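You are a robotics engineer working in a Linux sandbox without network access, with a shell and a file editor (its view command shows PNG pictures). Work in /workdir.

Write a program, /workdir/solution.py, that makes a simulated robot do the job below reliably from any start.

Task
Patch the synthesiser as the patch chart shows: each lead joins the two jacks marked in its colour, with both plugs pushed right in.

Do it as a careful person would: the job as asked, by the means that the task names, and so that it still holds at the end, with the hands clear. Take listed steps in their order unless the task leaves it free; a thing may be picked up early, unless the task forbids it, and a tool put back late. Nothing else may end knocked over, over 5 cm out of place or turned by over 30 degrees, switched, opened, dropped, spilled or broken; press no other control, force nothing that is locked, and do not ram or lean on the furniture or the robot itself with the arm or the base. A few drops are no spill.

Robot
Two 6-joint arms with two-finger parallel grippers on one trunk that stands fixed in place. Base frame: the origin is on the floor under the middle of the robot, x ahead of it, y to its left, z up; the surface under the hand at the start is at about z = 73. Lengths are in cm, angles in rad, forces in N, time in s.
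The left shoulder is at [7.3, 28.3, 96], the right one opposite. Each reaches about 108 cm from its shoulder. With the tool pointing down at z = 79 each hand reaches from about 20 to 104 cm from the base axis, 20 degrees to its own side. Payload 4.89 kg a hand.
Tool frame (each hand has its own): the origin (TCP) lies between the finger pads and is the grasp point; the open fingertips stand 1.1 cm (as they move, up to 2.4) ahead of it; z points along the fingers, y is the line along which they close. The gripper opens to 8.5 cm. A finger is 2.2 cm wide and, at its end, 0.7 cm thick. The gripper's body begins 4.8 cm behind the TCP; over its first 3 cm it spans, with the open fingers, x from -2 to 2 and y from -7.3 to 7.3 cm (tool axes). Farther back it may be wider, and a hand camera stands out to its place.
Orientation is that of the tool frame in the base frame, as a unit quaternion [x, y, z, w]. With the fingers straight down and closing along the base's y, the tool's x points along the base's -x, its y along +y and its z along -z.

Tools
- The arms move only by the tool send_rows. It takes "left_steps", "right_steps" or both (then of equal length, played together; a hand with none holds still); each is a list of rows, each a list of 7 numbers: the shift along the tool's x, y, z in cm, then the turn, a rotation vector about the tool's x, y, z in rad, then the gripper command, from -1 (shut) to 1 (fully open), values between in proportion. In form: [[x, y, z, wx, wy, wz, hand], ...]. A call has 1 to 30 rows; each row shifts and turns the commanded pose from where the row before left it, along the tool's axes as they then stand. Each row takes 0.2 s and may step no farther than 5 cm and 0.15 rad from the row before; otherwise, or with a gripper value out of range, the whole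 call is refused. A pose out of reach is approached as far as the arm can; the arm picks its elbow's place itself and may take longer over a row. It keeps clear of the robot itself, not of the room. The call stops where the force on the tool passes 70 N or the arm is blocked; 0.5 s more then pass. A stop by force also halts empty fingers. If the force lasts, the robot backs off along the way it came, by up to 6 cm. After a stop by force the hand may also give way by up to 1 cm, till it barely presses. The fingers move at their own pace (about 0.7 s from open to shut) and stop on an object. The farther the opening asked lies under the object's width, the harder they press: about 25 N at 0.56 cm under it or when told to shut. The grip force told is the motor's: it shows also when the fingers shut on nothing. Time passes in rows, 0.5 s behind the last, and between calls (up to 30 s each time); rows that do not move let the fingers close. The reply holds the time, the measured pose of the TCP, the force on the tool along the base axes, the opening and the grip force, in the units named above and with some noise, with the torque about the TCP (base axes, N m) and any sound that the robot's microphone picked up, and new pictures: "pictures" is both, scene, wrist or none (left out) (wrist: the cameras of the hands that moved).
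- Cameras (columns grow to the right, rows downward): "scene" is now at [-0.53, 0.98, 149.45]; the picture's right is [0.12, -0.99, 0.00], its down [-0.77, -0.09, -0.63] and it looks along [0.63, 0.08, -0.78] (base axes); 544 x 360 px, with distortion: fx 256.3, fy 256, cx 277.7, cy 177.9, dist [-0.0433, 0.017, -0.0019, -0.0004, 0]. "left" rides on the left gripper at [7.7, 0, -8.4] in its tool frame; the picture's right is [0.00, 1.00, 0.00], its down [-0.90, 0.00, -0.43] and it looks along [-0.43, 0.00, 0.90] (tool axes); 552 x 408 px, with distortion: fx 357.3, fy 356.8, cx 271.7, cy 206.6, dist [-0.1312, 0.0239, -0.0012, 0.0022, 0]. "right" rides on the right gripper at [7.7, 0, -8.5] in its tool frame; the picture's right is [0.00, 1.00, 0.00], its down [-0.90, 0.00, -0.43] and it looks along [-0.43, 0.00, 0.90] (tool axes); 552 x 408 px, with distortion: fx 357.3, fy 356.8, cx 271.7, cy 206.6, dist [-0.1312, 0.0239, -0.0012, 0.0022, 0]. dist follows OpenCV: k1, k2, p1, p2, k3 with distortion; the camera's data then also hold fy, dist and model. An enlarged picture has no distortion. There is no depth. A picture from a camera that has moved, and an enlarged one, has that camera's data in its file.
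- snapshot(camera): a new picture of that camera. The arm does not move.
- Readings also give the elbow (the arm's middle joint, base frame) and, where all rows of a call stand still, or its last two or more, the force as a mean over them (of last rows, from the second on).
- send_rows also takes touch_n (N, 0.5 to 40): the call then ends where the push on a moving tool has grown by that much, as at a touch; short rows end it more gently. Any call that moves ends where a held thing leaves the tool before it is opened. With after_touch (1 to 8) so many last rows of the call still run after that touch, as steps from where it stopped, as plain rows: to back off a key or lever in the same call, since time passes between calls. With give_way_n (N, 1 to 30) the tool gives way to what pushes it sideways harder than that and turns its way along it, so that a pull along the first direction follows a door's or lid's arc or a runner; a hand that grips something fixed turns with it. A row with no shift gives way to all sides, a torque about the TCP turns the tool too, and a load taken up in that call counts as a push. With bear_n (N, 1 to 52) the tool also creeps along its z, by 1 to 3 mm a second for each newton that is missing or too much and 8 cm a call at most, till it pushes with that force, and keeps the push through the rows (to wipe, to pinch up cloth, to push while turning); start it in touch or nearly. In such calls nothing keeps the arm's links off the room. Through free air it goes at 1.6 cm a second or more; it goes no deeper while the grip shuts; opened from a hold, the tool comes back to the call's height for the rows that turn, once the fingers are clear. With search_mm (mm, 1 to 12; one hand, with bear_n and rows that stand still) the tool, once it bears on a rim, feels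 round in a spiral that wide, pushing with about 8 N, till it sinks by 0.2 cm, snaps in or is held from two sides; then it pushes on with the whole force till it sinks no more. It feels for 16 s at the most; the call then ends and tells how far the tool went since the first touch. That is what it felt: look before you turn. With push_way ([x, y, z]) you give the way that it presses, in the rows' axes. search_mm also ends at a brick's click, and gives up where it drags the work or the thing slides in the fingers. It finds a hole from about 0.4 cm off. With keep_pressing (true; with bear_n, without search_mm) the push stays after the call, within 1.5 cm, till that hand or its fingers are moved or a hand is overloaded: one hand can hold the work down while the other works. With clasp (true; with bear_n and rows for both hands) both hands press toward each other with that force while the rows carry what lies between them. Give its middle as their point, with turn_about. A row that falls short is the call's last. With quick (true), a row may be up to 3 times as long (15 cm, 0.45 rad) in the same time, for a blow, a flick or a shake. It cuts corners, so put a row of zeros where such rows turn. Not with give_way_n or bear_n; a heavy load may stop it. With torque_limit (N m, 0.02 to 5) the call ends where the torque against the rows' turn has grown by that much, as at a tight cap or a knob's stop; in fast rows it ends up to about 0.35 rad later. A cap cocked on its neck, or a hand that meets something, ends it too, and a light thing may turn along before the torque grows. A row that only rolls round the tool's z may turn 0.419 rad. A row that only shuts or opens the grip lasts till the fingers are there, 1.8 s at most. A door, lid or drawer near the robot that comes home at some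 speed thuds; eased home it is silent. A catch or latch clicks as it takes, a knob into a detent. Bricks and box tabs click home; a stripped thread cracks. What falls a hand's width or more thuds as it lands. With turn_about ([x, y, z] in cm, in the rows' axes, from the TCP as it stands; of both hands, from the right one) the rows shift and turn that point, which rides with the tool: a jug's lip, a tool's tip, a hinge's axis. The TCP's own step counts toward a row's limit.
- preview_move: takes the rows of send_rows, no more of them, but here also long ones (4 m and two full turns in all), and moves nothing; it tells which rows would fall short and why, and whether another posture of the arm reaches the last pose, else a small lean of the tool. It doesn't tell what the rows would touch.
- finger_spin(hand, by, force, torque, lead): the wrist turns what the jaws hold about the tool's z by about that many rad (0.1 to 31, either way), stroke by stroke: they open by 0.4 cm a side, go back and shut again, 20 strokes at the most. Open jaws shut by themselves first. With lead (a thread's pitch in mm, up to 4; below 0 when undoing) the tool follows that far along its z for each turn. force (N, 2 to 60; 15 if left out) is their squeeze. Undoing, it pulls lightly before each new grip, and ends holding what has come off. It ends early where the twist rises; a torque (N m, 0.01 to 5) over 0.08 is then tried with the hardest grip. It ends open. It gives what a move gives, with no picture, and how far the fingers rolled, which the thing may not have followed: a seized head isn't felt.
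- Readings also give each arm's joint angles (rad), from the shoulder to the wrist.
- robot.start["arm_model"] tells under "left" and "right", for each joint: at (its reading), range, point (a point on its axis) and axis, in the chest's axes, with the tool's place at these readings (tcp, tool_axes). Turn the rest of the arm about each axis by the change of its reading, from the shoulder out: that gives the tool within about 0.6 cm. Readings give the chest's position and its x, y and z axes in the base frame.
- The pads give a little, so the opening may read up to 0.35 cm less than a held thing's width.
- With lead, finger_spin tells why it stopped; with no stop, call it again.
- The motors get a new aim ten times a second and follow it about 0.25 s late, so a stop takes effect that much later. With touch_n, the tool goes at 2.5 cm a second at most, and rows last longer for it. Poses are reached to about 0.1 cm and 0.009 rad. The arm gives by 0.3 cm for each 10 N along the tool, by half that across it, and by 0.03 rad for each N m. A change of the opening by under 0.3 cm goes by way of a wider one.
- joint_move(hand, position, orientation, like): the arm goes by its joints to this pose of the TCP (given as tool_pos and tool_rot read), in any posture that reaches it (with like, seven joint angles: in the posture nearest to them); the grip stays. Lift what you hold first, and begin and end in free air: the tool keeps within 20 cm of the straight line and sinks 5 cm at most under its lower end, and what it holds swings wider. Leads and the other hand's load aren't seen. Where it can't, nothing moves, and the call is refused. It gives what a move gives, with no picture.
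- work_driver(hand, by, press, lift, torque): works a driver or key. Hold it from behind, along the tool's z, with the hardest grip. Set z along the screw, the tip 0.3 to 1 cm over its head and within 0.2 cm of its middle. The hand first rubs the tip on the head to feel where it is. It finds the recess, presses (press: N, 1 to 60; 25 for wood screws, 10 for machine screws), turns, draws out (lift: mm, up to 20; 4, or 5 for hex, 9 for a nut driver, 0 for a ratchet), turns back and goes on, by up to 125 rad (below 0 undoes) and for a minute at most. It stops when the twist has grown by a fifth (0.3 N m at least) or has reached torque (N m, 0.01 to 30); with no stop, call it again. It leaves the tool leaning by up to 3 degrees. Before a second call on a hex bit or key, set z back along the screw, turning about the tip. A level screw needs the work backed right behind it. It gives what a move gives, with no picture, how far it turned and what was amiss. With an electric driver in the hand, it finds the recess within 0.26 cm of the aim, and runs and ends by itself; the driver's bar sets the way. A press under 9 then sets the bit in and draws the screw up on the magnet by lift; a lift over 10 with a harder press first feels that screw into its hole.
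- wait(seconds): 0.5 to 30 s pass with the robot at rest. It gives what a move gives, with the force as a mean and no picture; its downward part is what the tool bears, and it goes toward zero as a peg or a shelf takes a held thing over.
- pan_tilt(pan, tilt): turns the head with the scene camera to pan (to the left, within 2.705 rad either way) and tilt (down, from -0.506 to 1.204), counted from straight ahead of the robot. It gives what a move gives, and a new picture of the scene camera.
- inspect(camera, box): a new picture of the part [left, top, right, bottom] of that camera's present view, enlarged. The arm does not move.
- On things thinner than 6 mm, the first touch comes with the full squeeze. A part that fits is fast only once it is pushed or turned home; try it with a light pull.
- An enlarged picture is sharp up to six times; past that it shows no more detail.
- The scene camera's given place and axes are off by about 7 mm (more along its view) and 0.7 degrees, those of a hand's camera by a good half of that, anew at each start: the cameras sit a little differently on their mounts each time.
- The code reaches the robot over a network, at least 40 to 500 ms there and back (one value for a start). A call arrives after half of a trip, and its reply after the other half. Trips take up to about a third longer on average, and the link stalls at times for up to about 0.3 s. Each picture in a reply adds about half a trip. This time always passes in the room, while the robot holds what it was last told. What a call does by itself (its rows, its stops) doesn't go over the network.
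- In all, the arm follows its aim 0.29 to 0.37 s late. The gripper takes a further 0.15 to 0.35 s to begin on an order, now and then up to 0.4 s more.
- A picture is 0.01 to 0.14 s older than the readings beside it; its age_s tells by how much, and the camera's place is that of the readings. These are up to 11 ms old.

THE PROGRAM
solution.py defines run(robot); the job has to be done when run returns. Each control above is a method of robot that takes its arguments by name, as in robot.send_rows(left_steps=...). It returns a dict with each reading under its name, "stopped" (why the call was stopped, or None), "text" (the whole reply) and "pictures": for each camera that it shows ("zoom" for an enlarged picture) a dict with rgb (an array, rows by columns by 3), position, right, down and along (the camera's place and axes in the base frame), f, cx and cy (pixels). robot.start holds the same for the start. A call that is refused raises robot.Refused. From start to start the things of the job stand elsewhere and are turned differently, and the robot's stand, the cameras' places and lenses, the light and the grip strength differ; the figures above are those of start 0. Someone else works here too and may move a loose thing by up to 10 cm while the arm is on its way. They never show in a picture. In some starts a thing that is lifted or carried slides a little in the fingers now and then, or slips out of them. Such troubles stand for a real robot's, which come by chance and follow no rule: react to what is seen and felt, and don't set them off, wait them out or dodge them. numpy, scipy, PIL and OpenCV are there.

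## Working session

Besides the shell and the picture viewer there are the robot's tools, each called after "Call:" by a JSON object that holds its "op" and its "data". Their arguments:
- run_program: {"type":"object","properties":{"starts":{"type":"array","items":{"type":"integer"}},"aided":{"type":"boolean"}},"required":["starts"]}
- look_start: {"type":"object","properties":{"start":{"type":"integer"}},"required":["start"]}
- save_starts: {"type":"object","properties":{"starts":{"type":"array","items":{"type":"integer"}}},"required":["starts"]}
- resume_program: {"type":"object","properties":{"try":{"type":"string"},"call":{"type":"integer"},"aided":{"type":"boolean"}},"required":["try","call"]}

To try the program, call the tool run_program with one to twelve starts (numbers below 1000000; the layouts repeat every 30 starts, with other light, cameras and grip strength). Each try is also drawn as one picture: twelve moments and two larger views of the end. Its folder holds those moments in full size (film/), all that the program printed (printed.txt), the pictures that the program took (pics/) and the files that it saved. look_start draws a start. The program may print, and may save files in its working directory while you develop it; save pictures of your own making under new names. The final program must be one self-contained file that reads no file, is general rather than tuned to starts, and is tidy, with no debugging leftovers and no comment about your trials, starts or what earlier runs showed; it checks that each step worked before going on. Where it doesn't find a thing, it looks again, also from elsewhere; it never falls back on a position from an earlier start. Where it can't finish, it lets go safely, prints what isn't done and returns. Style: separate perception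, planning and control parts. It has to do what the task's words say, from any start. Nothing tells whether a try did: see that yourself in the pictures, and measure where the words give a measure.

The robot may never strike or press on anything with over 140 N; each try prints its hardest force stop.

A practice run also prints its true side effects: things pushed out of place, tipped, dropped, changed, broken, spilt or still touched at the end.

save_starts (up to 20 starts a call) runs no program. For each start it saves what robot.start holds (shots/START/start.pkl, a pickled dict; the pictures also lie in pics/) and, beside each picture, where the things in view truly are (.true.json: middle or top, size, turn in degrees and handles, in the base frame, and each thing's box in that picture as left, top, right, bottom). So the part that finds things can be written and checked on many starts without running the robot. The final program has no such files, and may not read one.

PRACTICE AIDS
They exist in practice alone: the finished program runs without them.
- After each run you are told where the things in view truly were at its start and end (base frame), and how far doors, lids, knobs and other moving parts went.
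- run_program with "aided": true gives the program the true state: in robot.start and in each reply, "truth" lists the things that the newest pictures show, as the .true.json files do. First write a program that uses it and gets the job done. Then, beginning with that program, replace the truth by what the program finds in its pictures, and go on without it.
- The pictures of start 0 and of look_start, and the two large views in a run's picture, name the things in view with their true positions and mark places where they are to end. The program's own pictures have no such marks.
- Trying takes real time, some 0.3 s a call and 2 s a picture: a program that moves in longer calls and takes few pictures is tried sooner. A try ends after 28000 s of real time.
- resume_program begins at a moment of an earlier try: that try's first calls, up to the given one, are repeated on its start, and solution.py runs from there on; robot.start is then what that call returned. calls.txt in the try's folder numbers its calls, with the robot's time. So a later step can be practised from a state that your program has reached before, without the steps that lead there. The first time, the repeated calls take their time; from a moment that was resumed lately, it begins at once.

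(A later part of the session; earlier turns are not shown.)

Call:
{"op": "run_program", "data": {"starts": [54,55,56,57,58,59,41,48], "aided": true}}

```text
start 54: the program ran to its end; ended at 1684 s after 1092 calls; force stops 0; side effects: red shirt was pushed out of place; picture: runs/026_start54/film.png
truly, at the start (base frame, cm): red patch lead middle [71.7, 29.4, 73.2]; red patch plug middle [55.3, 29.8, 73.5], turned 92.0 degrees; red patch plug middle [88.1, 29.0, 73.5], turned -100.0 degrees; yellow patch lead middle [62.2, 24.0, 73.2]; yellow patch plug middle [46.3, 28.1, 73.5], turned -108.0 degrees; yellow patch plug middle [78.1, 20.0, 73.5], turned 77.0 degrees; blue patch lead middle [58.2, -15.3, 73.2]; blue patch plug middle [41.9, -16.5, 73.5], turned 97.0 degrees; blue patch plug middle [74.6, -14.1, 73.5], turned -134.0 degrees; green patch lead middle [67.3, -18.4, 73.2]; green patch plug middle [50.9, -19.9, 73.5], turned 96.0 degrees; green patch plug middle [83.6, -17.0, 73.5], turned -88.0 degrees; purple patch lead middle [58.1, -31.0, 73.4]; purple patch plug middle [42.5, -36.2, 73.5], turned 90.0 degrees; purple patch plug middle [73.5, -25.3, 73.5], turned -72.0 degrees; synthesiser oscillator knob middle [61.3, 14.1, 78.7], turned to 0.0 degrees (shut 0.0, open 280.0)
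truly, at the end (base frame, cm): red patch lead middle [61.8, 10.2, 85.0]; red patch plug middle [57.0, 12.4, 79.1], turned -101.0 degrees; red patch plug middle [57.1, 7.5, 79.1], turned -90.0 degrees; yellow patch lead middle [57.6, -0.5, 85.8]; yellow patch plug middle [52.7, 7.5, 79.1], turned -89.0 degrees; yellow patch plug middle [57.3, -9.7, 79.1], turned -83.0 degrees; blue patch lead middle [58.4, 0.5, 85.9]; blue patch plug middle [52.8, -0.5, 79.1], turned 100.0 degrees; blue patch plug middle [57.1, 4.2, 79.1], turned 91.0 degrees; green patch lead middle [59.6, 5.3, 84.8]; green patch plug middle [57.0, 15.7, 79.1], turned 78.0 degrees; green patch plug middle [57.3, -5.1, 79.1], turned 152.0 degrees; purple patch lead middle [56.5, -14.9, 76.3]; purple patch plug middle [56.3, -17.2, 78.2], turned 97.0 degrees; purple patch plug middle [53.3, -15.0, 73.7], turned 68.0 degrees; extra long block middle [66.8, 48.5, 78.2], turned -95.0 degrees
truly, parts that move: synthesiser oscillator knob turns from 0 (shut) to 280 (open) degrees: 0 at the start, 0 to 0 on the way, 0 at the end; synthesiser amplifier knob turns from 0 (shut) to 280 (open) degrees: 0 at the start, 0 to 0 on the way, 0 at the end; synthesiser modulator knob turns from 0 (shut) to 280 (open) degrees: 140 at the start, 140 to 140 on the way, 140 at the end; synthesiser envelope knob turns from 0 (shut) to 280 (open) degrees: 0 at the start, 0 to 0 on the way, 0 at the end; synthesiser filter knob turns from 0 (shut) to 280 (open) degrees: 140 at the start, 140 to 140 on the way, 140 at the end
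lid in the fingers
460s purple lead: the plug has slid in the fingers
500s purple lead: the plug has slid in the fingers
563s purple lead: the pin does not enter the jack
575s TEST DROP left ['see_held_plug', 'measure'] 5 6
581s purple lead: the move stopped: test drop
597s purple lead: the plug has slid in the fingers
636s purple lead: the synthesiser has moved
661s purple lead: the plug has slid in the fingers
702s purple lead: the controller broke the call off; the robot may have moved
759s purple lead: the pin does not enter the jack
800s purple lead: the pin does not enter the jack
843s purple lead: the pin does not enter the jack
885s purple lead: no plug of it is in sight with room around it
904s purple lead: no plug of it is in sight with room around it
923s purple lead: no plug of it is in sight with room around it
942s purple lead: no plug of it is in sight with room around it
962s purple lead: no plug of it is in sight with room around it
980s purple lead: no plug of it is in sight with room around it
999s purple lead: no plug of it is in sight with room around it
1206s TEST DROP left ['go_before', 'plug_in'] 1 12
1210s yellow lead: the move stopped: test drop
1247s yellow lead: the hanging plug is out of sight
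1349s purple lead: the move stopped: stopped in row 8 (right hand): the held thing left the tool; the commanded pose is now the measured one
1360s purple lead: the plug is no longer where it was seen
1380s purple lead: no plug of it is in sight with room around it
1397s purple lead: no plug of it is in sight with room around it
1417s purple lead: no plug of it is in sight with room around it
1435s purple lead: no plug of it is in sight with room around it
1455s purple lead: no plug of it is in sight with room around it
1476s purple lead: no plug of it is in sight with room around it
1498s purple lead: no plug of it is in sight with room around it
1527s purple lead: no plug of it is in sight with room around it
1545s purple lead: no plug of it is in sight with room around it
1566s purple lead: no plug of it is in sight with room around it
1587s purple lead: no plug of it is in sight with room around it
1606s purple lead: no plug of it is in sight with room around it
1628s purple lead: no plug of it is in sight with room around it
1649s purple lead: no plug of it is in sight with room around it
1670s purple lead: no plug of it is in sight with room around it
1684s Not done: the purple lead from ENV GATE to OSC PULSE.
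1684s cpu 108 t 1683.7

start 55: the program ran to its end; ended at 2233 s after 1370 calls; force stops 0; side effects: patch yellow a on the floor; patch yellow b on the floor; red shirt was pushed out of place; picture: runs/026_start55/film.png
truly, at the start (base frame, cm): red patch lead middle [75.0, 24.3, 73.2]; red patch plug middle [58.6, 23.8, 73.5], turned 95.0 degrees; red patch plug middle [91.4, 24.7, 73.5], turned -97.0 degrees; yellow patch lead middle [68.3, 8.8, 73.2]; yellow patch plug middle [52.1, 6.2, 73.5], turned -83.0 degrees; yellow patch plug middle [84.5, 11.5, 73.5], turned 101.0 degrees; blue patch lead middle [70.7, -19.6, 73.2]; blue patch plug middle [54.7, -23.0, 73.5], turned 105.0 degrees; blue patch plug middle [86.8, -16.1, 73.5], turned -169.0 degrees; green patch lead middle [69.6, -27.1, 73.2]; green patch plug middle [53.2, -26.9, 73.5], turned 90.0 degrees; green patch plug middle [86.0, -27.5, 73.5], turned -94.0 degrees; purple patch lead middle [67.5, -35.6, 73.3]; purple patch plug middle [51.5, -39.2, 73.5], turned 85.0 degrees; purple patch plug middle [83.4, -31.6, 73.5], turned -79.0 degrees; synthesiser oscillator knob middle [68.5, 9.2, 78.7], turned to 0.0 degrees (shut 0.0, open 280.0)
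truly, at the end (base frame, cm): red patch lead middle [68.5, 5.3, 85.7]; red patch plug middle [64.3, 7.6, 79.1], turned -99.0 degrees; red patch plug middle [64.3, 2.7, 79.1], turned -86.0 degrees; yellow patch lead middle [39.9, -5.0, 0.5]; blue patch lead middle [66.0, -5.1, 84.3]; blue patch plug middle [59.9, -5.3, 79.1], turned 142.0 degrees; blue patch plug middle [64.3, -0.6, 79.1], turned 79.0 degrees; green patch lead middle [66.7, 0.8, 84.8]; green patch plug middle [64.4, -9.8, 79.1], turned 124.0 degrees; green patch plug middle [64.2, 10.9, 79.1], turned 63.0 degrees; purple patch lead middle [50.8, -29.6, 75.8]; purple patch plug middle [53.6, -29.1, 74.5], turned 18.0 degrees; purple patch plug middle [54.3, -28.2, 75.2], turned -163.0 degrees; extra long block middle [76.8, 43.5, 78.2], turned -95.0 degrees; red t-shirt middle [61.9, -27.2, 75.2]
truly, parts that move: synthesiser oscillator knob turns from 0 (shut) to 280 (open) degrees: 0 at the start, 0 to 0 on the way, 0 at the end; synthesiser amplifier knob turns from 0 (shut) to 280 (open) degrees: 0 at the start, 0 to 0 on the way, 0 at the end; synthesiser modulator knob turns from 0 (shut) to 280 (open) degrees: 140 at the start, 140 to 140 on the way, 140 at the end; synthesiser filter knob turns from 0 (shut) to 280 (open) degrees: 140 at the start, 140 to 140 on the way, 140 at the end; synthesiser envelope knob turns from 0 (shut) to 280 (open) degrees: 0 at the start, 0 to 0 on the way, 0 at the end
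1326s yellow lead: no plug of it is in sight with room around it
1348s yellow lead: no plug of it is in sight with room around it
1369s yellow lead: no plug of it is in sight with room around it
1389s yellow lead: no plug of it is in sight with room around it
1408s yellow lead: no plug of it is in sight with room around it
1425s yellow lead: no plug of it is in sight with room around it
1445s yellow lead: no plug of it is in sight with room around it
1475s purple lead: no plug of it is in sight with room around it
1526s purple lead: the hanging plug is not in sight
1534s purple lead: the hanging plug is not in sight
1544s purple lead: the hanging plug is not in sight
1552s purple lead: the hanging plug is not in sight
1592s purple lead: the plug is no longer where it was seen
1632s purple lead: the hanging plug is not in sight
1640s purple lead: the hanging plug is not in sight
1650s purple lead: the hanging plug is not in sight
1657s purple lead: the hanging plug is not in sight
1710s purple lead: the hanging plug is not in sight
1719s purple lead: the hanging plug is not in sight
1730s purple lead: the hanging plug is not in sight
1738s purple lead: the hanging plug is not in sight
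1789s purple lead: the hanging plug is not in sight
1798s purple lead: the hanging plug is not in sight
1807s purple lead: the hanging plug is not in sight
1815s purple lead: the hanging plug is not in sight
1872s purple lead: the hanging plug points the wrong way
1881s purple lead: the hanging plug is not in sight
1891s purple lead: the hanging plug is not in sight
1899s purple lead: the hanging plug is not in sight
1999s purple lead: the fingers missed the hanging plug
2027s purple lead: the fingers missed the hanging plug
2038s purple lead: the hanging plug is not in sight
2048s purple lead: the hanging plug is out of sight
2085s yellow lead: no plug of it is in sight with room around it
2106s yellow lead: no plug of it is in sight with room around it
2125s yellow lead: no plug of it is in sight with room around it
2143s yellow lead: no plug of it is in sight with room around it
2163s yellow lead: no plug of it is in sight with room around it
2182s yellow lead: no plug of it is in sight with room around it
2202s yellow lead: no plug of it is in sight with room around it
2221s yellow lead: no plug of it is in sight with room around it
2233s Not done: the purple lead from ENV GATE to OSC PULSE.
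2233s Not done: the yellow lead from AMP IN to FILTER OUT.
2233s cpu 106 t 2233.1

start 56: the program ran to its end; ended at 631 s after 398 calls; force stops 0; side effects: none; picture: runs/026_start56/film.png
truly, at the start (base frame, cm): red patch lead middle [71.8, 25.3, 73.2]; red patch plug middle [55.4, 25.3, 73.5], turned 93.0 degrees; red patch plug middle [88.2, 25.3, 73.5], turned -99.0 degrees; yellow patch lead middle [67.6, 10.4, 73.2]; yellow patch plug middle [51.2, 10.8, 73.5], turned -95.0 degrees; yellow patch plug middle [84.0, 10.1, 73.5], turned 90.0 degrees; blue patch lead middle [71.2, -12.3, 73.2]; blue patch plug middle [54.8, -13.0, 73.5], turned 95.0 degrees; blue patch plug middle [87.6, -11.7, 73.5], turned -140.0 degrees; green patch lead middle [74.1, -25.1, 73.2]; green patch plug middle [57.8, -27.3, 73.5], turned 98.0 degrees; green patch plug middle [90.3, -24.5, 73.5], turned -100.0 degrees; purple patch lead middle [73.4, -25.1, 73.4]; purple patch plug middle [58.1, -19.4, 73.5], turned 72.0 degrees; purple patch plug middle [88.0, -32.5, 73.5], turned -124.0 degrees; synthesiser oscillator knob middle [73.9, 10.3, 78.7], turned to 0.0 degrees (shut 0.0, open 280.0)
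truly, at the end (base frame, cm): red patch lead middle [72.5, 6.3, 87.1]; red patch plug middle [69.5, 9.3, 79.1], turned -102.0 degrees; red patch plug middle [69.1, 4.5, 79.1], turned -95.0 degrees; yellow patch lead middle [67.3, -3.6, 86.8]; yellow patch plug middle [67.7, -12.6, 79.1], turned 96.0 degrees; yellow patch plug middle [64.7, 4.9, 79.1], turned 80.0 degrees; blue patch lead middle [68.2, -1.5, 87.8]; blue patch plug middle [68.8, 1.1, 79.1], turned -139.0 degrees; blue patch plug middle [64.0, -3.1, 79.1], turned -83.0 degrees; green patch lead middle [70.6, 2.4, 85.7]; green patch plug middle [68.1, -8.0, 79.1], turned 101.0 degrees; green patch plug middle [69.8, 12.7, 79.1], turned 71.0 degrees; purple patch lead middle [67.8, 3.2, 83.2]; purple patch plug middle [65.4, 13.1, 79.1], turned -112.0 degrees; purple patch plug middle [68.5, -3.5, 79.1], turned -52.0 degrees; extra long block middle [76.8, 43.5, 78.2], turned -95.0 degrees
truly, parts that move: synthesiser oscillator knob turns from 0 (shut) to 280 (open) degrees: 0 at the start, 0 to 0 on the way, 0 at the end; synthesiser amplifier knob turns from 0 (shut) to 280 (open) degrees: 0 at the start, 0 to 0 on the way, 0 at the end; synthesiser modulator knob turns from 0 (shut) to 280 (open) degrees: 140 at the start, 140 to 140 on the way, 140 at the end; synthesiser envelope knob turns from 0 (shut) to 280 (open) degrees: 0 at the start, 0 to 0 on the way, 0 at the end; synthesiser filter knob turns from 0 (shut) to 280 (open) degrees: 140 at the start, 140 to 140 on the way, 140 at the end
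490s yellow lead: the move stopped: stopped in row 12 (left hand): the held thing left the tool; the commanded pose is now the measured one
631s cpu 23 t 631.4

start 57: the program ran to its end; ended at 952 s after 754 calls; force stops 0; side effects: patch yellow a on the floor; patch yellow b on the floor; picture: runs/026_start57/film.png
truly, at the start (base frame, cm): red patch lead middle [61.5, 23.2, 73.2]; red patch plug middle [45.1, 24.0, 73.5], turned 90.0 degrees; red patch plug middle [77.8, 22.4, 73.5], turned -102.0 degrees; yellow patch lead middle [62.8, 15.9, 73.2]; yellow patch plug middle [46.4, 15.7, 73.5], turned -95.0 degrees; yellow patch plug middle [79.2, 16.2, 73.5], turned 93.0 degrees; blue patch lead middle [65.3, -21.9, 73.2]; blue patch plug middle [49.0, -22.6, 73.5], turned 95.0 degrees; blue patch plug middle [81.7, -21.2, 73.5], turned -135.0 degrees; green patch lead middle [65.8, -30.0, 73.2]; green patch plug middle [49.8, -26.4, 73.5], turned 81.0 degrees; green patch plug middle [81.8, -33.9, 73.5], turned -104.0 degrees; purple patch lead middle [62.3, -31.9, 73.4]; purple patch plug middle [46.1, -34.7, 73.5], turned -81.0 degrees; purple patch plug middle [78.1, -27.7, 73.5], turned 106.0 degrees; synthesiser oscillator knob middle [68.7, 9.2, 78.7], turned to 0.0 degrees (shut 0.0, open 280.0)
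truly, at the end (base frame, cm): red patch lead middle [65.7, 10.5, 83.2]; red patch plug middle [63.3, 4.0, 79.1], turned -92.0 degrees; red patch plug middle [64.2, 8.7, 79.1], turned -144.0 degrees; blue patch lead middle [61.9, -2.7, 87.3]; blue patch plug middle [57.4, -3.0, 79.1], turned 90.0 degrees; blue patch plug middle [62.6, 0.7, 79.1], turned 75.0 degrees; green patch lead middle [64.7, 1.7, 85.5]; green patch plug middle [60.8, -8.4, 79.1], turned 92.0 degrees; green patch plug middle [64.9, 12.0, 79.1], turned 66.0 degrees; purple patch lead middle [63.7, 4.6, 86.2]; purple patch plug middle [61.7, -3.9, 79.1], turned 98.0 degrees; purple patch plug middle [60.6, 12.9, 79.1], turned 65.0 degrees; extra long block middle [66.8, 43.5, 78.2], turned -95.0 degrees; red t-shirt middle [63.9, -49.7, 74.0]; short block middle [66.8, 51.5, 74.5], turned -85.0 degrees; medium block middle [74.8, 43.5, 75.7], turned -84.0 degrees
truly, parts that move: synthesiser oscillator knob turns from 0 (shut) to 280 (open) degrees: 0 at the start, 0 to 0 on the way, 0 at the end; synthesiser amplifier knob turns from 0 (shut) to 280 (open) degrees: 0 at the start, 0 to 0 on the way, 0 at the end; synthesiser modulator knob turns from 0 (shut) to 280 (open) degrees: 140 at the start, 140 to 140 on the way, 140 at the end; synthesiser envelope knob turns from 0 (shut) to 280 (open) degrees: 0 at the start, 0 to 0 on the way, 0 at the end; synthesiser filter knob turns from 0 (shut) to 280 (open) degrees: 140 at the start, 140 to 140 on the way, 140 at the end
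91s TEST DROP left ['push_home', 'w'] 2 8
98s red lead: the move stopped: test drop
479s yellow lead: the fingers missed the cheek of the synthesiser
504s TEST DROP right ['draw_out', 'w'] 52 80
515s yellow lead: the move stopped: test drop
531s yellow lead: no plug of it is in sight with room around it
547s yellow lead: no plug of it is in sight with room around it
564s yellow lead: no plug of it is in sight with room around it
580s yellow lead: no plug of it is in sight with room around it
599s yellow lead: no plug of it is in sight with room around it
617s yellow lead: no plug of it is in sight with room around it
634s yellow lead: no plug of it is in sight with room around it
653s yellow lead: no plug of it is in sight with room around it
678s yellow lead: no plug of it is in sight with room around it
698s yellow lead: no plug of it is in sight with room around it
718s yellow lead: no plug of it is in sight with room around it
734s yellow lead: no plug of it is in sight with room around it
750s yellow lead: no plug of it is in sight with room around it
766s yellow lead: no plug of it is in sight with room around it
782s yellow lead: no plug of it is in sight with room around it
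798s yellow lead: no plug of it is in sight with room around it
822s yellow lead: no plug of it is in sight with room around it
839s yellow lead: no plug of it is in sight with room around it
855s yellow lead: no plug of it is in sight with room around it
871s yellow lead: no plug of it is in sight with room around it
890s yellow lead: no plug of it is in sight with room around it
906s yellow lead: no plug of it is in sight with room around it
924s yellow lead: no plug of it is in sight with room around it
941s yellow lead: no plug of it is in sight with room around it
952s Not done: the yellow lead from AMP IN to FILTER OUT.
952s cpu 59 t 952.5

start 58: the program ran to its end; ended at 653 s after 387 calls; force stops 0; side effects: none; picture: runs/026_start58/film.png
truly, at the start (base frame, cm): red patch lead middle [72.9, 30.7, 73.2]; red patch plug middle [56.7, 33.0, 73.5], turned 89.0 degrees; red patch plug middle [88.9, 27.1, 73.5], turned -104.0 degrees; yellow patch lead middle [71.1, 31.1, 73.5]; yellow patch plug middle [54.9, 28.9, 73.5], turned -84.0 degrees; yellow patch plug middle [86.9, 35.3, 73.5], turned 107.0 degrees; blue patch lead middle [64.4, -11.8, 73.2]; blue patch plug middle [48.1, -13.0, 73.5], turned 97.0 degrees; blue patch plug middle [80.8, -10.5, 73.5], turned -133.0 degrees; green patch lead middle [56.8, -19.4, 73.2]; green patch plug middle [40.5, -20.7, 73.5], turned 98.0 degrees; green patch plug middle [73.2, -18.5, 73.5], turned -88.0 degrees; purple patch lead middle [67.1, -25.0, 73.2]; purple patch plug middle [51.1, -21.3, 73.5], turned -106.0 degrees; purple patch plug middle [83.1, -28.4, 73.5], turned 80.0 degrees; synthesiser oscillator knob middle [61.1, 17.9, 78.7], turned to 0.0 degrees (shut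 0.0, open 280.0)
truly, at the end (base frame, cm): red patch lead middle [59.6, 13.9, 86.9]; red patch plug middle [56.6, 16.9, 79.1], turned -105.0 degrees; red patch plug middle [55.9, 12.1, 79.1], turned -95.0 degrees; yellow patch lead middle [54.2, 3.8, 86.4]; yellow patch plug middle [51.6, 12.8, 79.1], turned -109.0 degrees; yellow patch plug middle [53.5, -4.9, 79.1], turned -86.0 degrees; blue patch lead middle [54.2, 2.9, 85.5]; blue patch plug middle [55.4, 8.8, 79.1], turned 74.0 degrees; blue patch plug middle [50.4, 4.8, 79.1], turned 128.0 degrees; green patch lead middle [57.4, 10.0, 85.6]; green patch plug middle [54.1, -0.3, 79.1], turned 98.0 degrees; green patch plug middle [57.1, 20.2, 79.1], turned 65.0 degrees; purple patch lead middle [56.6, 13.0, 85.9]; purple patch plug middle [54.8, 4.2, 79.1], turned 106.0 degrees; purple patch plug middle [52.8, 20.9, 79.1], turned 78.0 degrees; extra long block middle [66.8, 53.5, 78.2], turned -95.0 degrees
truly, parts that move: synthesiser oscillator knob turns from 0 (shut) to 280 (open) degrees: 0 at the start, 0 to 0 on the way, 0 at the end; synthesiser amplifier knob turns from 0 (shut) to 280 (open) degrees: 0 at the start, 0 to 0 on the way, 0 at the end; synthesiser modulator knob turns from 0 (shut) to 280 (open) degrees: 140 at the start, 140 to 140 on the way, 140 at the end; synthesiser filter knob turns from 0 (shut) to 280 (open) degrees: 140 at the start, 140 to 140 on the way, 140 at the end; synthesiser envelope knob turns from 0 (shut) to 280 (open) degrees: 0 at the start, 0 to 0 on the way, 0 at the end
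321s TEST DROP right ['go_before', 'plug_in'] 3 16
325s purple lead: the move stopped: test drop
653s cpu 22 t 653.4

start 59: the program ran to its end; ended at 622 s after 395 calls; force stops 0; side effects: none; picture: runs/026_start59/film.png
truly, at the start (base frame, cm): red patch lead middle [73.9, 28.6, 73.5]; red patch plug middle [59.0, 35.3, 73.5], turned -115.0 degrees; red patch plug middle [89.6, 23.8, 73.5], turned 76.0 degrees; yellow patch lead middle [72.6, 29.6, 73.2]; yellow patch plug middle [56.2, 29.1, 73.5], turned -93.0 degrees; yellow patch plug middle [89.0, 29.3, 73.5], turned 86.0 degrees; blue patch lead middle [73.7, -12.8, 73.2]; blue patch plug middle [57.3, -13.8, 73.5], turned 96.0 degrees; blue patch plug middle [90.1, -11.9, 73.5], turned -134.0 degrees; green patch lead middle [69.3, -17.8, 73.2]; green patch plug middle [52.9, -17.8, 73.5], turned 92.0 degrees; green patch plug middle [85.7, -17.8, 73.5], turned -93.0 degrees; purple patch lead middle [67.4, -21.8, 73.2]; purple patch plug middle [51.1, -22.5, 73.5], turned -90.0 degrees; purple patch plug middle [83.8, -21.0, 73.5], turned 94.0 degrees; synthesiser oscillator knob middle [68.3, 18.6, 78.7], turned to 0.0 degrees (shut 0.0, open 280.0)
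truly, at the end (base frame, cm): red patch lead middle [68.1, 17.5, 83.5]; red patch plug middle [63.9, 17.3, 79.1], turned -138.0 degrees; red patch plug middle [63.4, 12.5, 79.1], turned 1.0 degrees; yellow patch lead middle [63.1, 4.3, 85.8]; yellow patch plug middle [59.1, 12.9, 79.1], turned -109.0 degrees; yellow patch plug middle [62.0, -4.6, 79.1], turned -86.0 degrees; blue patch lead middle [62.3, 3.3, 85.7]; blue patch plug middle [63.1, 9.1, 79.1], turned 79.0 degrees; blue patch plug middle [58.4, 4.9, 79.1], turned 130.0 degrees; green patch lead middle [65.3, 10.4, 85.4]; green patch plug middle [62.4, -0.1, 79.1], turned 105.0 degrees; green patch plug middle [64.1, 20.7, 79.1], turned 64.0 degrees; purple patch lead middle [63.8, 13.2, 86.2]; purple patch plug middle [62.8, 4.5, 79.1], turned 100.0 degrees; purple patch plug middle [59.8, 21.0, 79.1], turned 73.0 degrees; extra long block middle [76.8, 53.5, 78.2], turned -95.0 degrees
truly, parts that move: synthesiser oscillator knob turns from 0 (shut) to 280 (open) degrees: 0 at the start, 0 to 0 on the way, 0 at the end; synthesiser amplifier knob turns from 0 (shut) to 280 (open) degrees: 0 at the start, 0 to 0 on the way, 0 at the end; synthesiser modulator knob turns from 0 (shut) to 280 (open) degrees: 140 at the start, 140 to 140 on the way, 140 at the end; synthesiser filter knob turns from 0 (shut) to 280 (open) degrees: 140 at the start, 140 to 140 on the way, 140 at the end; synthesiser envelope knob turns from 0 (shut) to 280 (open) degrees: 0 at the start, 0 to 0 on the way, 0 at the end
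85s TEST DROP left ['plug_in', 'w'] 2 6
88s red lead: the move stopped: test drop
93s red lead: the right hand fell short of its goal
99s red lead: the hanging plug is out of sight
104s red lead: the right hand fell short of its goal
622s cpu 22 t 621.7

start 41: the program ran to its end; ended at 645 s after 417 calls; force stops 0; side effects: none; picture: runs/026_start41/film.png
truly, at the start (base frame, cm): red patch lead middle [67.3, 24.1, 73.3]; red patch plug middle [50.9, 23.0, 73.5], turned 100.0 degrees; red patch plug middle [83.7, 24.8, 73.5], turned -88.0 degrees; yellow patch lead middle [65.8, 16.5, 73.2]; yellow patch plug middle [49.5, 14.6, 73.5], turned -87.0 degrees; yellow patch plug middle [82.1, 18.4, 73.5], turned 98.0 degrees; blue patch lead middle [69.2, -10.6, 73.2]; blue patch plug middle [52.9, -11.8, 73.5], turned 97.0 degrees; blue patch plug middle [85.6, -9.4, 73.5], turned 173.0 degrees; green patch lead middle [64.8, -16.8, 73.2]; green patch plug middle [48.4, -17.3, 73.5], turned 93.0 degrees; green patch plug middle [81.2, -16.5, 73.5], turned -91.0 degrees; purple patch lead middle [72.7, -18.9, 73.2]; purple patch plug middle [56.3, -18.3, 73.5], turned -95.0 degrees; purple patch plug middle [89.1, -19.5, 73.5], turned 89.0 degrees; synthesiser oscillator knob middle [67.7, 20.3, 78.7], turned to 0.0 degrees (shut 0.0, open 280.0)
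truly, at the end (base frame, cm): red patch lead middle [67.8, 16.5, 85.4]; red patch plug middle [64.0, 13.9, 79.1], turned 122.0 degrees; red patch plug middle [63.6, 18.7, 79.1], turned 87.0 degrees; yellow patch lead middle [61.3, 5.2, 86.3]; yellow patch plug middle [65.5, -3.2, 79.1], turned 59.0 degrees; yellow patch plug middle [59.6, 13.6, 79.1], turned 83.0 degrees; blue patch lead middle [64.9, 6.9, 86.9]; blue patch plug middle [60.3, 5.6, 79.1], turned 113.0 degrees; blue patch plug middle [64.3, 10.6, 79.1], turned 89.0 degrees; green patch lead middle [66.0, 12.1, 85.5]; green patch plug middle [65.1, 1.4, 79.1], turned 116.0 degrees; green patch plug middle [63.3, 22.1, 79.1], turned 82.0 degrees; purple patch lead middle [63.2, 14.7, 86.4]; purple patch plug middle [64.7, 6.0, 79.1], turned 115.0 degrees; purple patch plug middle [58.9, 21.7, 79.1], turned 39.0 degrees; extra long block middle [71.8, 53.5, 78.2], turned -95.0 degrees
truly, parts that move: synthesiser oscillator knob turns from 0 (shut) to 280 (open) degrees: 0 at the start, 0 to 0 on the way, 0 at the end; synthesiser amplifier knob turns from 0 (shut) to 280 (open) degrees: 0 at the start, 0 to 0 on the way, 0 at the end; synthesiser filter knob turns from 0 (shut) to 280 (open) degrees: 140 at the start, 140 to 140 on the way, 140 at the end; synthesiser envelope knob turns from 0 (shut) to 280 (open) degrees: 0 at the start, 0 to 0 on the way, 0 at the end; synthesiser modulator knob turns from 0 (shut) to 280 (open) degrees: 140 at the start, 140 to 140 on the way, 140 at the end
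315s TEST DROP left ['go_before', 'plug_in'] 11 15
318s purple lead: the move stopped: test drop
645s cpu 23 t 645.1

start 48: the program ran to its end; ended at 736 s after 498 calls; force stops 0; side effects: none; picture: runs/026_start48/film.png
truly, at the start (base frame, cm): red patch lead middle [70.2, 36.0, 73.2]; red patch plug middle [53.8, 35.5, 73.5], turned 95.0 degrees; red patch plug middle [86.6, 36.5, 73.5], turned -97.0 degrees; yellow patch lead middle [60.2, 28.2, 73.3]; yellow patch plug middle [44.3, 24.3, 73.5], turned 106.0 degrees; yellow patch plug middle [76.1, 32.0, 73.5], turned -79.0 degrees; blue patch lead middle [62.3, -3.9, 73.2]; blue patch plug middle [45.9, -4.4, 73.5], turned 96.0 degrees; blue patch plug middle [78.7, -3.4, 73.5], turned 102.0 degrees; green patch lead middle [62.2, 0.8, 73.2]; green patch plug middle [45.8, 0.2, 73.5], turned 94.0 degrees; green patch plug middle [78.6, 1.4, 73.5], turned -90.0 degrees; purple patch lead middle [70.4, -18.4, 73.2]; purple patch plug middle [54.4, -14.9, 73.5], turned -105.0 degrees; purple patch plug middle [86.5, -21.7, 73.5], turned 80.0 degrees; synthesiser oscillator knob middle [67.6, 23.7, 78.7], turned to 0.0 degrees (shut 0.0, open 280.0)
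truly, at the end (base frame, cm): red patch lead middle [66.1, 20.2, 87.2]; red patch plug middle [63.3, 22.3, 79.1], turned -110.0 degrees; red patch plug middle [63.1, 17.5, 79.1], turned -84.0 degrees; yellow patch lead middle [61.0, 8.9, 85.3]; yellow patch plug middle [62.5, 0.3, 79.1], turned 123.0 degrees; yellow patch plug middle [58.8, 17.7, 79.1], turned -23.0 degrees; blue patch lead middle [62.5, 13.7, 87.0]; blue patch plug middle [63.0, 14.1, 79.1], turned -108.0 degrees; blue patch plug middle [58.4, 9.7, 79.1], turned -164.0 degrees; green patch lead middle [64.4, 15.1, 85.7]; green patch plug middle [63.5, 25.7, 79.1], turned -109.0 degrees; green patch plug middle [62.7, 4.9, 79.1], turned -89.0 degrees; purple patch lead middle [62.9, 18.4, 86.5]; purple patch plug middle [62.8, 9.5, 79.1], turned 111.0 degrees; purple patch plug middle [59.0, 25.9, 79.1], turned 84.0 degrees; extra long block middle [66.8, 58.5, 78.2], turned -95.0 degrees
truly, parts that move: synthesiser oscillator knob turns from 0 (shut) to 280 (open) degrees: 0 at the start, 0 to 0 on the way, 0 at the end; synthesiser amplifier knob turns from 0 (shut) to 280 (open) degrees: 0 at the start, 0 to 0 on the way, 0 at the end; synthesiser filter knob turns from 0 (shut) to 280 (open) degrees: 140 at the start, 140 to 140 on the way, 140 at the end; synthesiser modulator knob turns from 0 (shut) to 280 (open) degrees: 140 at the start, 140 to 140 on the way, 140 at the end; synthesiser envelope knob turns from 0 (shut) to 280 (open) degrees: 0 at the start, 0 to 0 on the way, 0 at the end
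396s blue lead: the move stopped: stopped in row 16 (right hand): the held thing left the tool; the commanded pose is now the measured one
444s TEST DROP left ['plug_in', 'w'] 2 6
448s blue lead: the move stopped: test drop
560s yellow lead: the move stopped: stopped in row 16 (left hand): the held thing left the tool; the commanded pose is now the measured one
626s TEST DROP left ['plug_in', 'w'] 5 6
628s yellow lead: the move stopped: test drop
646s TEST DROP right ['let_hang', 'w'] 2 17
650s yellow lead: the move stopped: test drop
736s cpu 26 t 736.2
```

```bash
cd /workdir; ls; ls runs | tail -20; wc -l src/*.py; cat build.py; ls exp
```

```text
__pycache__
build.py
dev.py
dry.py
ed.py
exp
lib0.py
meas1.py
mont.py
old
pics
runs
shots
solution.py
src
start0
synths.pkl
t1.py
t10.py
t11.py
t12.py
t13.py
t14.py
t15.py
t16.py
t17.py
t18.py
t19.py
t2.py
t3.py
t4.py
t5.py
t6.py
t7.py
t8.py
t9.py
trace.txt
v
025_start34
025_start37
025_start38
025_start40
025_start42
025_start43
025_start45
025_start46
025_start50
025_start51
025_start52
025_start53
026_start41
026_start48
026_start54
026_start55
026_start56
026_start57
026_start58
026_start59
  165 src/a_base.py
  121 src/b_view.py
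  182 src/c_synth.py
  195 src/d_plug.py
   99 src/f_reach.py
  315 src/g_plan.py
  134 src/m_arms.py
  592 src/p_job.py
 1803 total
import glob,sys
src=''.join(open(f).read() for f in sorted(glob.glob('/workdir/src/*.py')))
if len(sys.argv)>1:
    src=src.replace('\ndef run(robot)','\ndef run_final(robot)')
    for f in sys.argv[1:]: src+='\n\n'+open(f).read()
open('/workdir/solution.py','w').write(src)
drop.py
go.py
prev.py
prev2.py
search.py
settle.py
survey.py
trace.py
two.py
```

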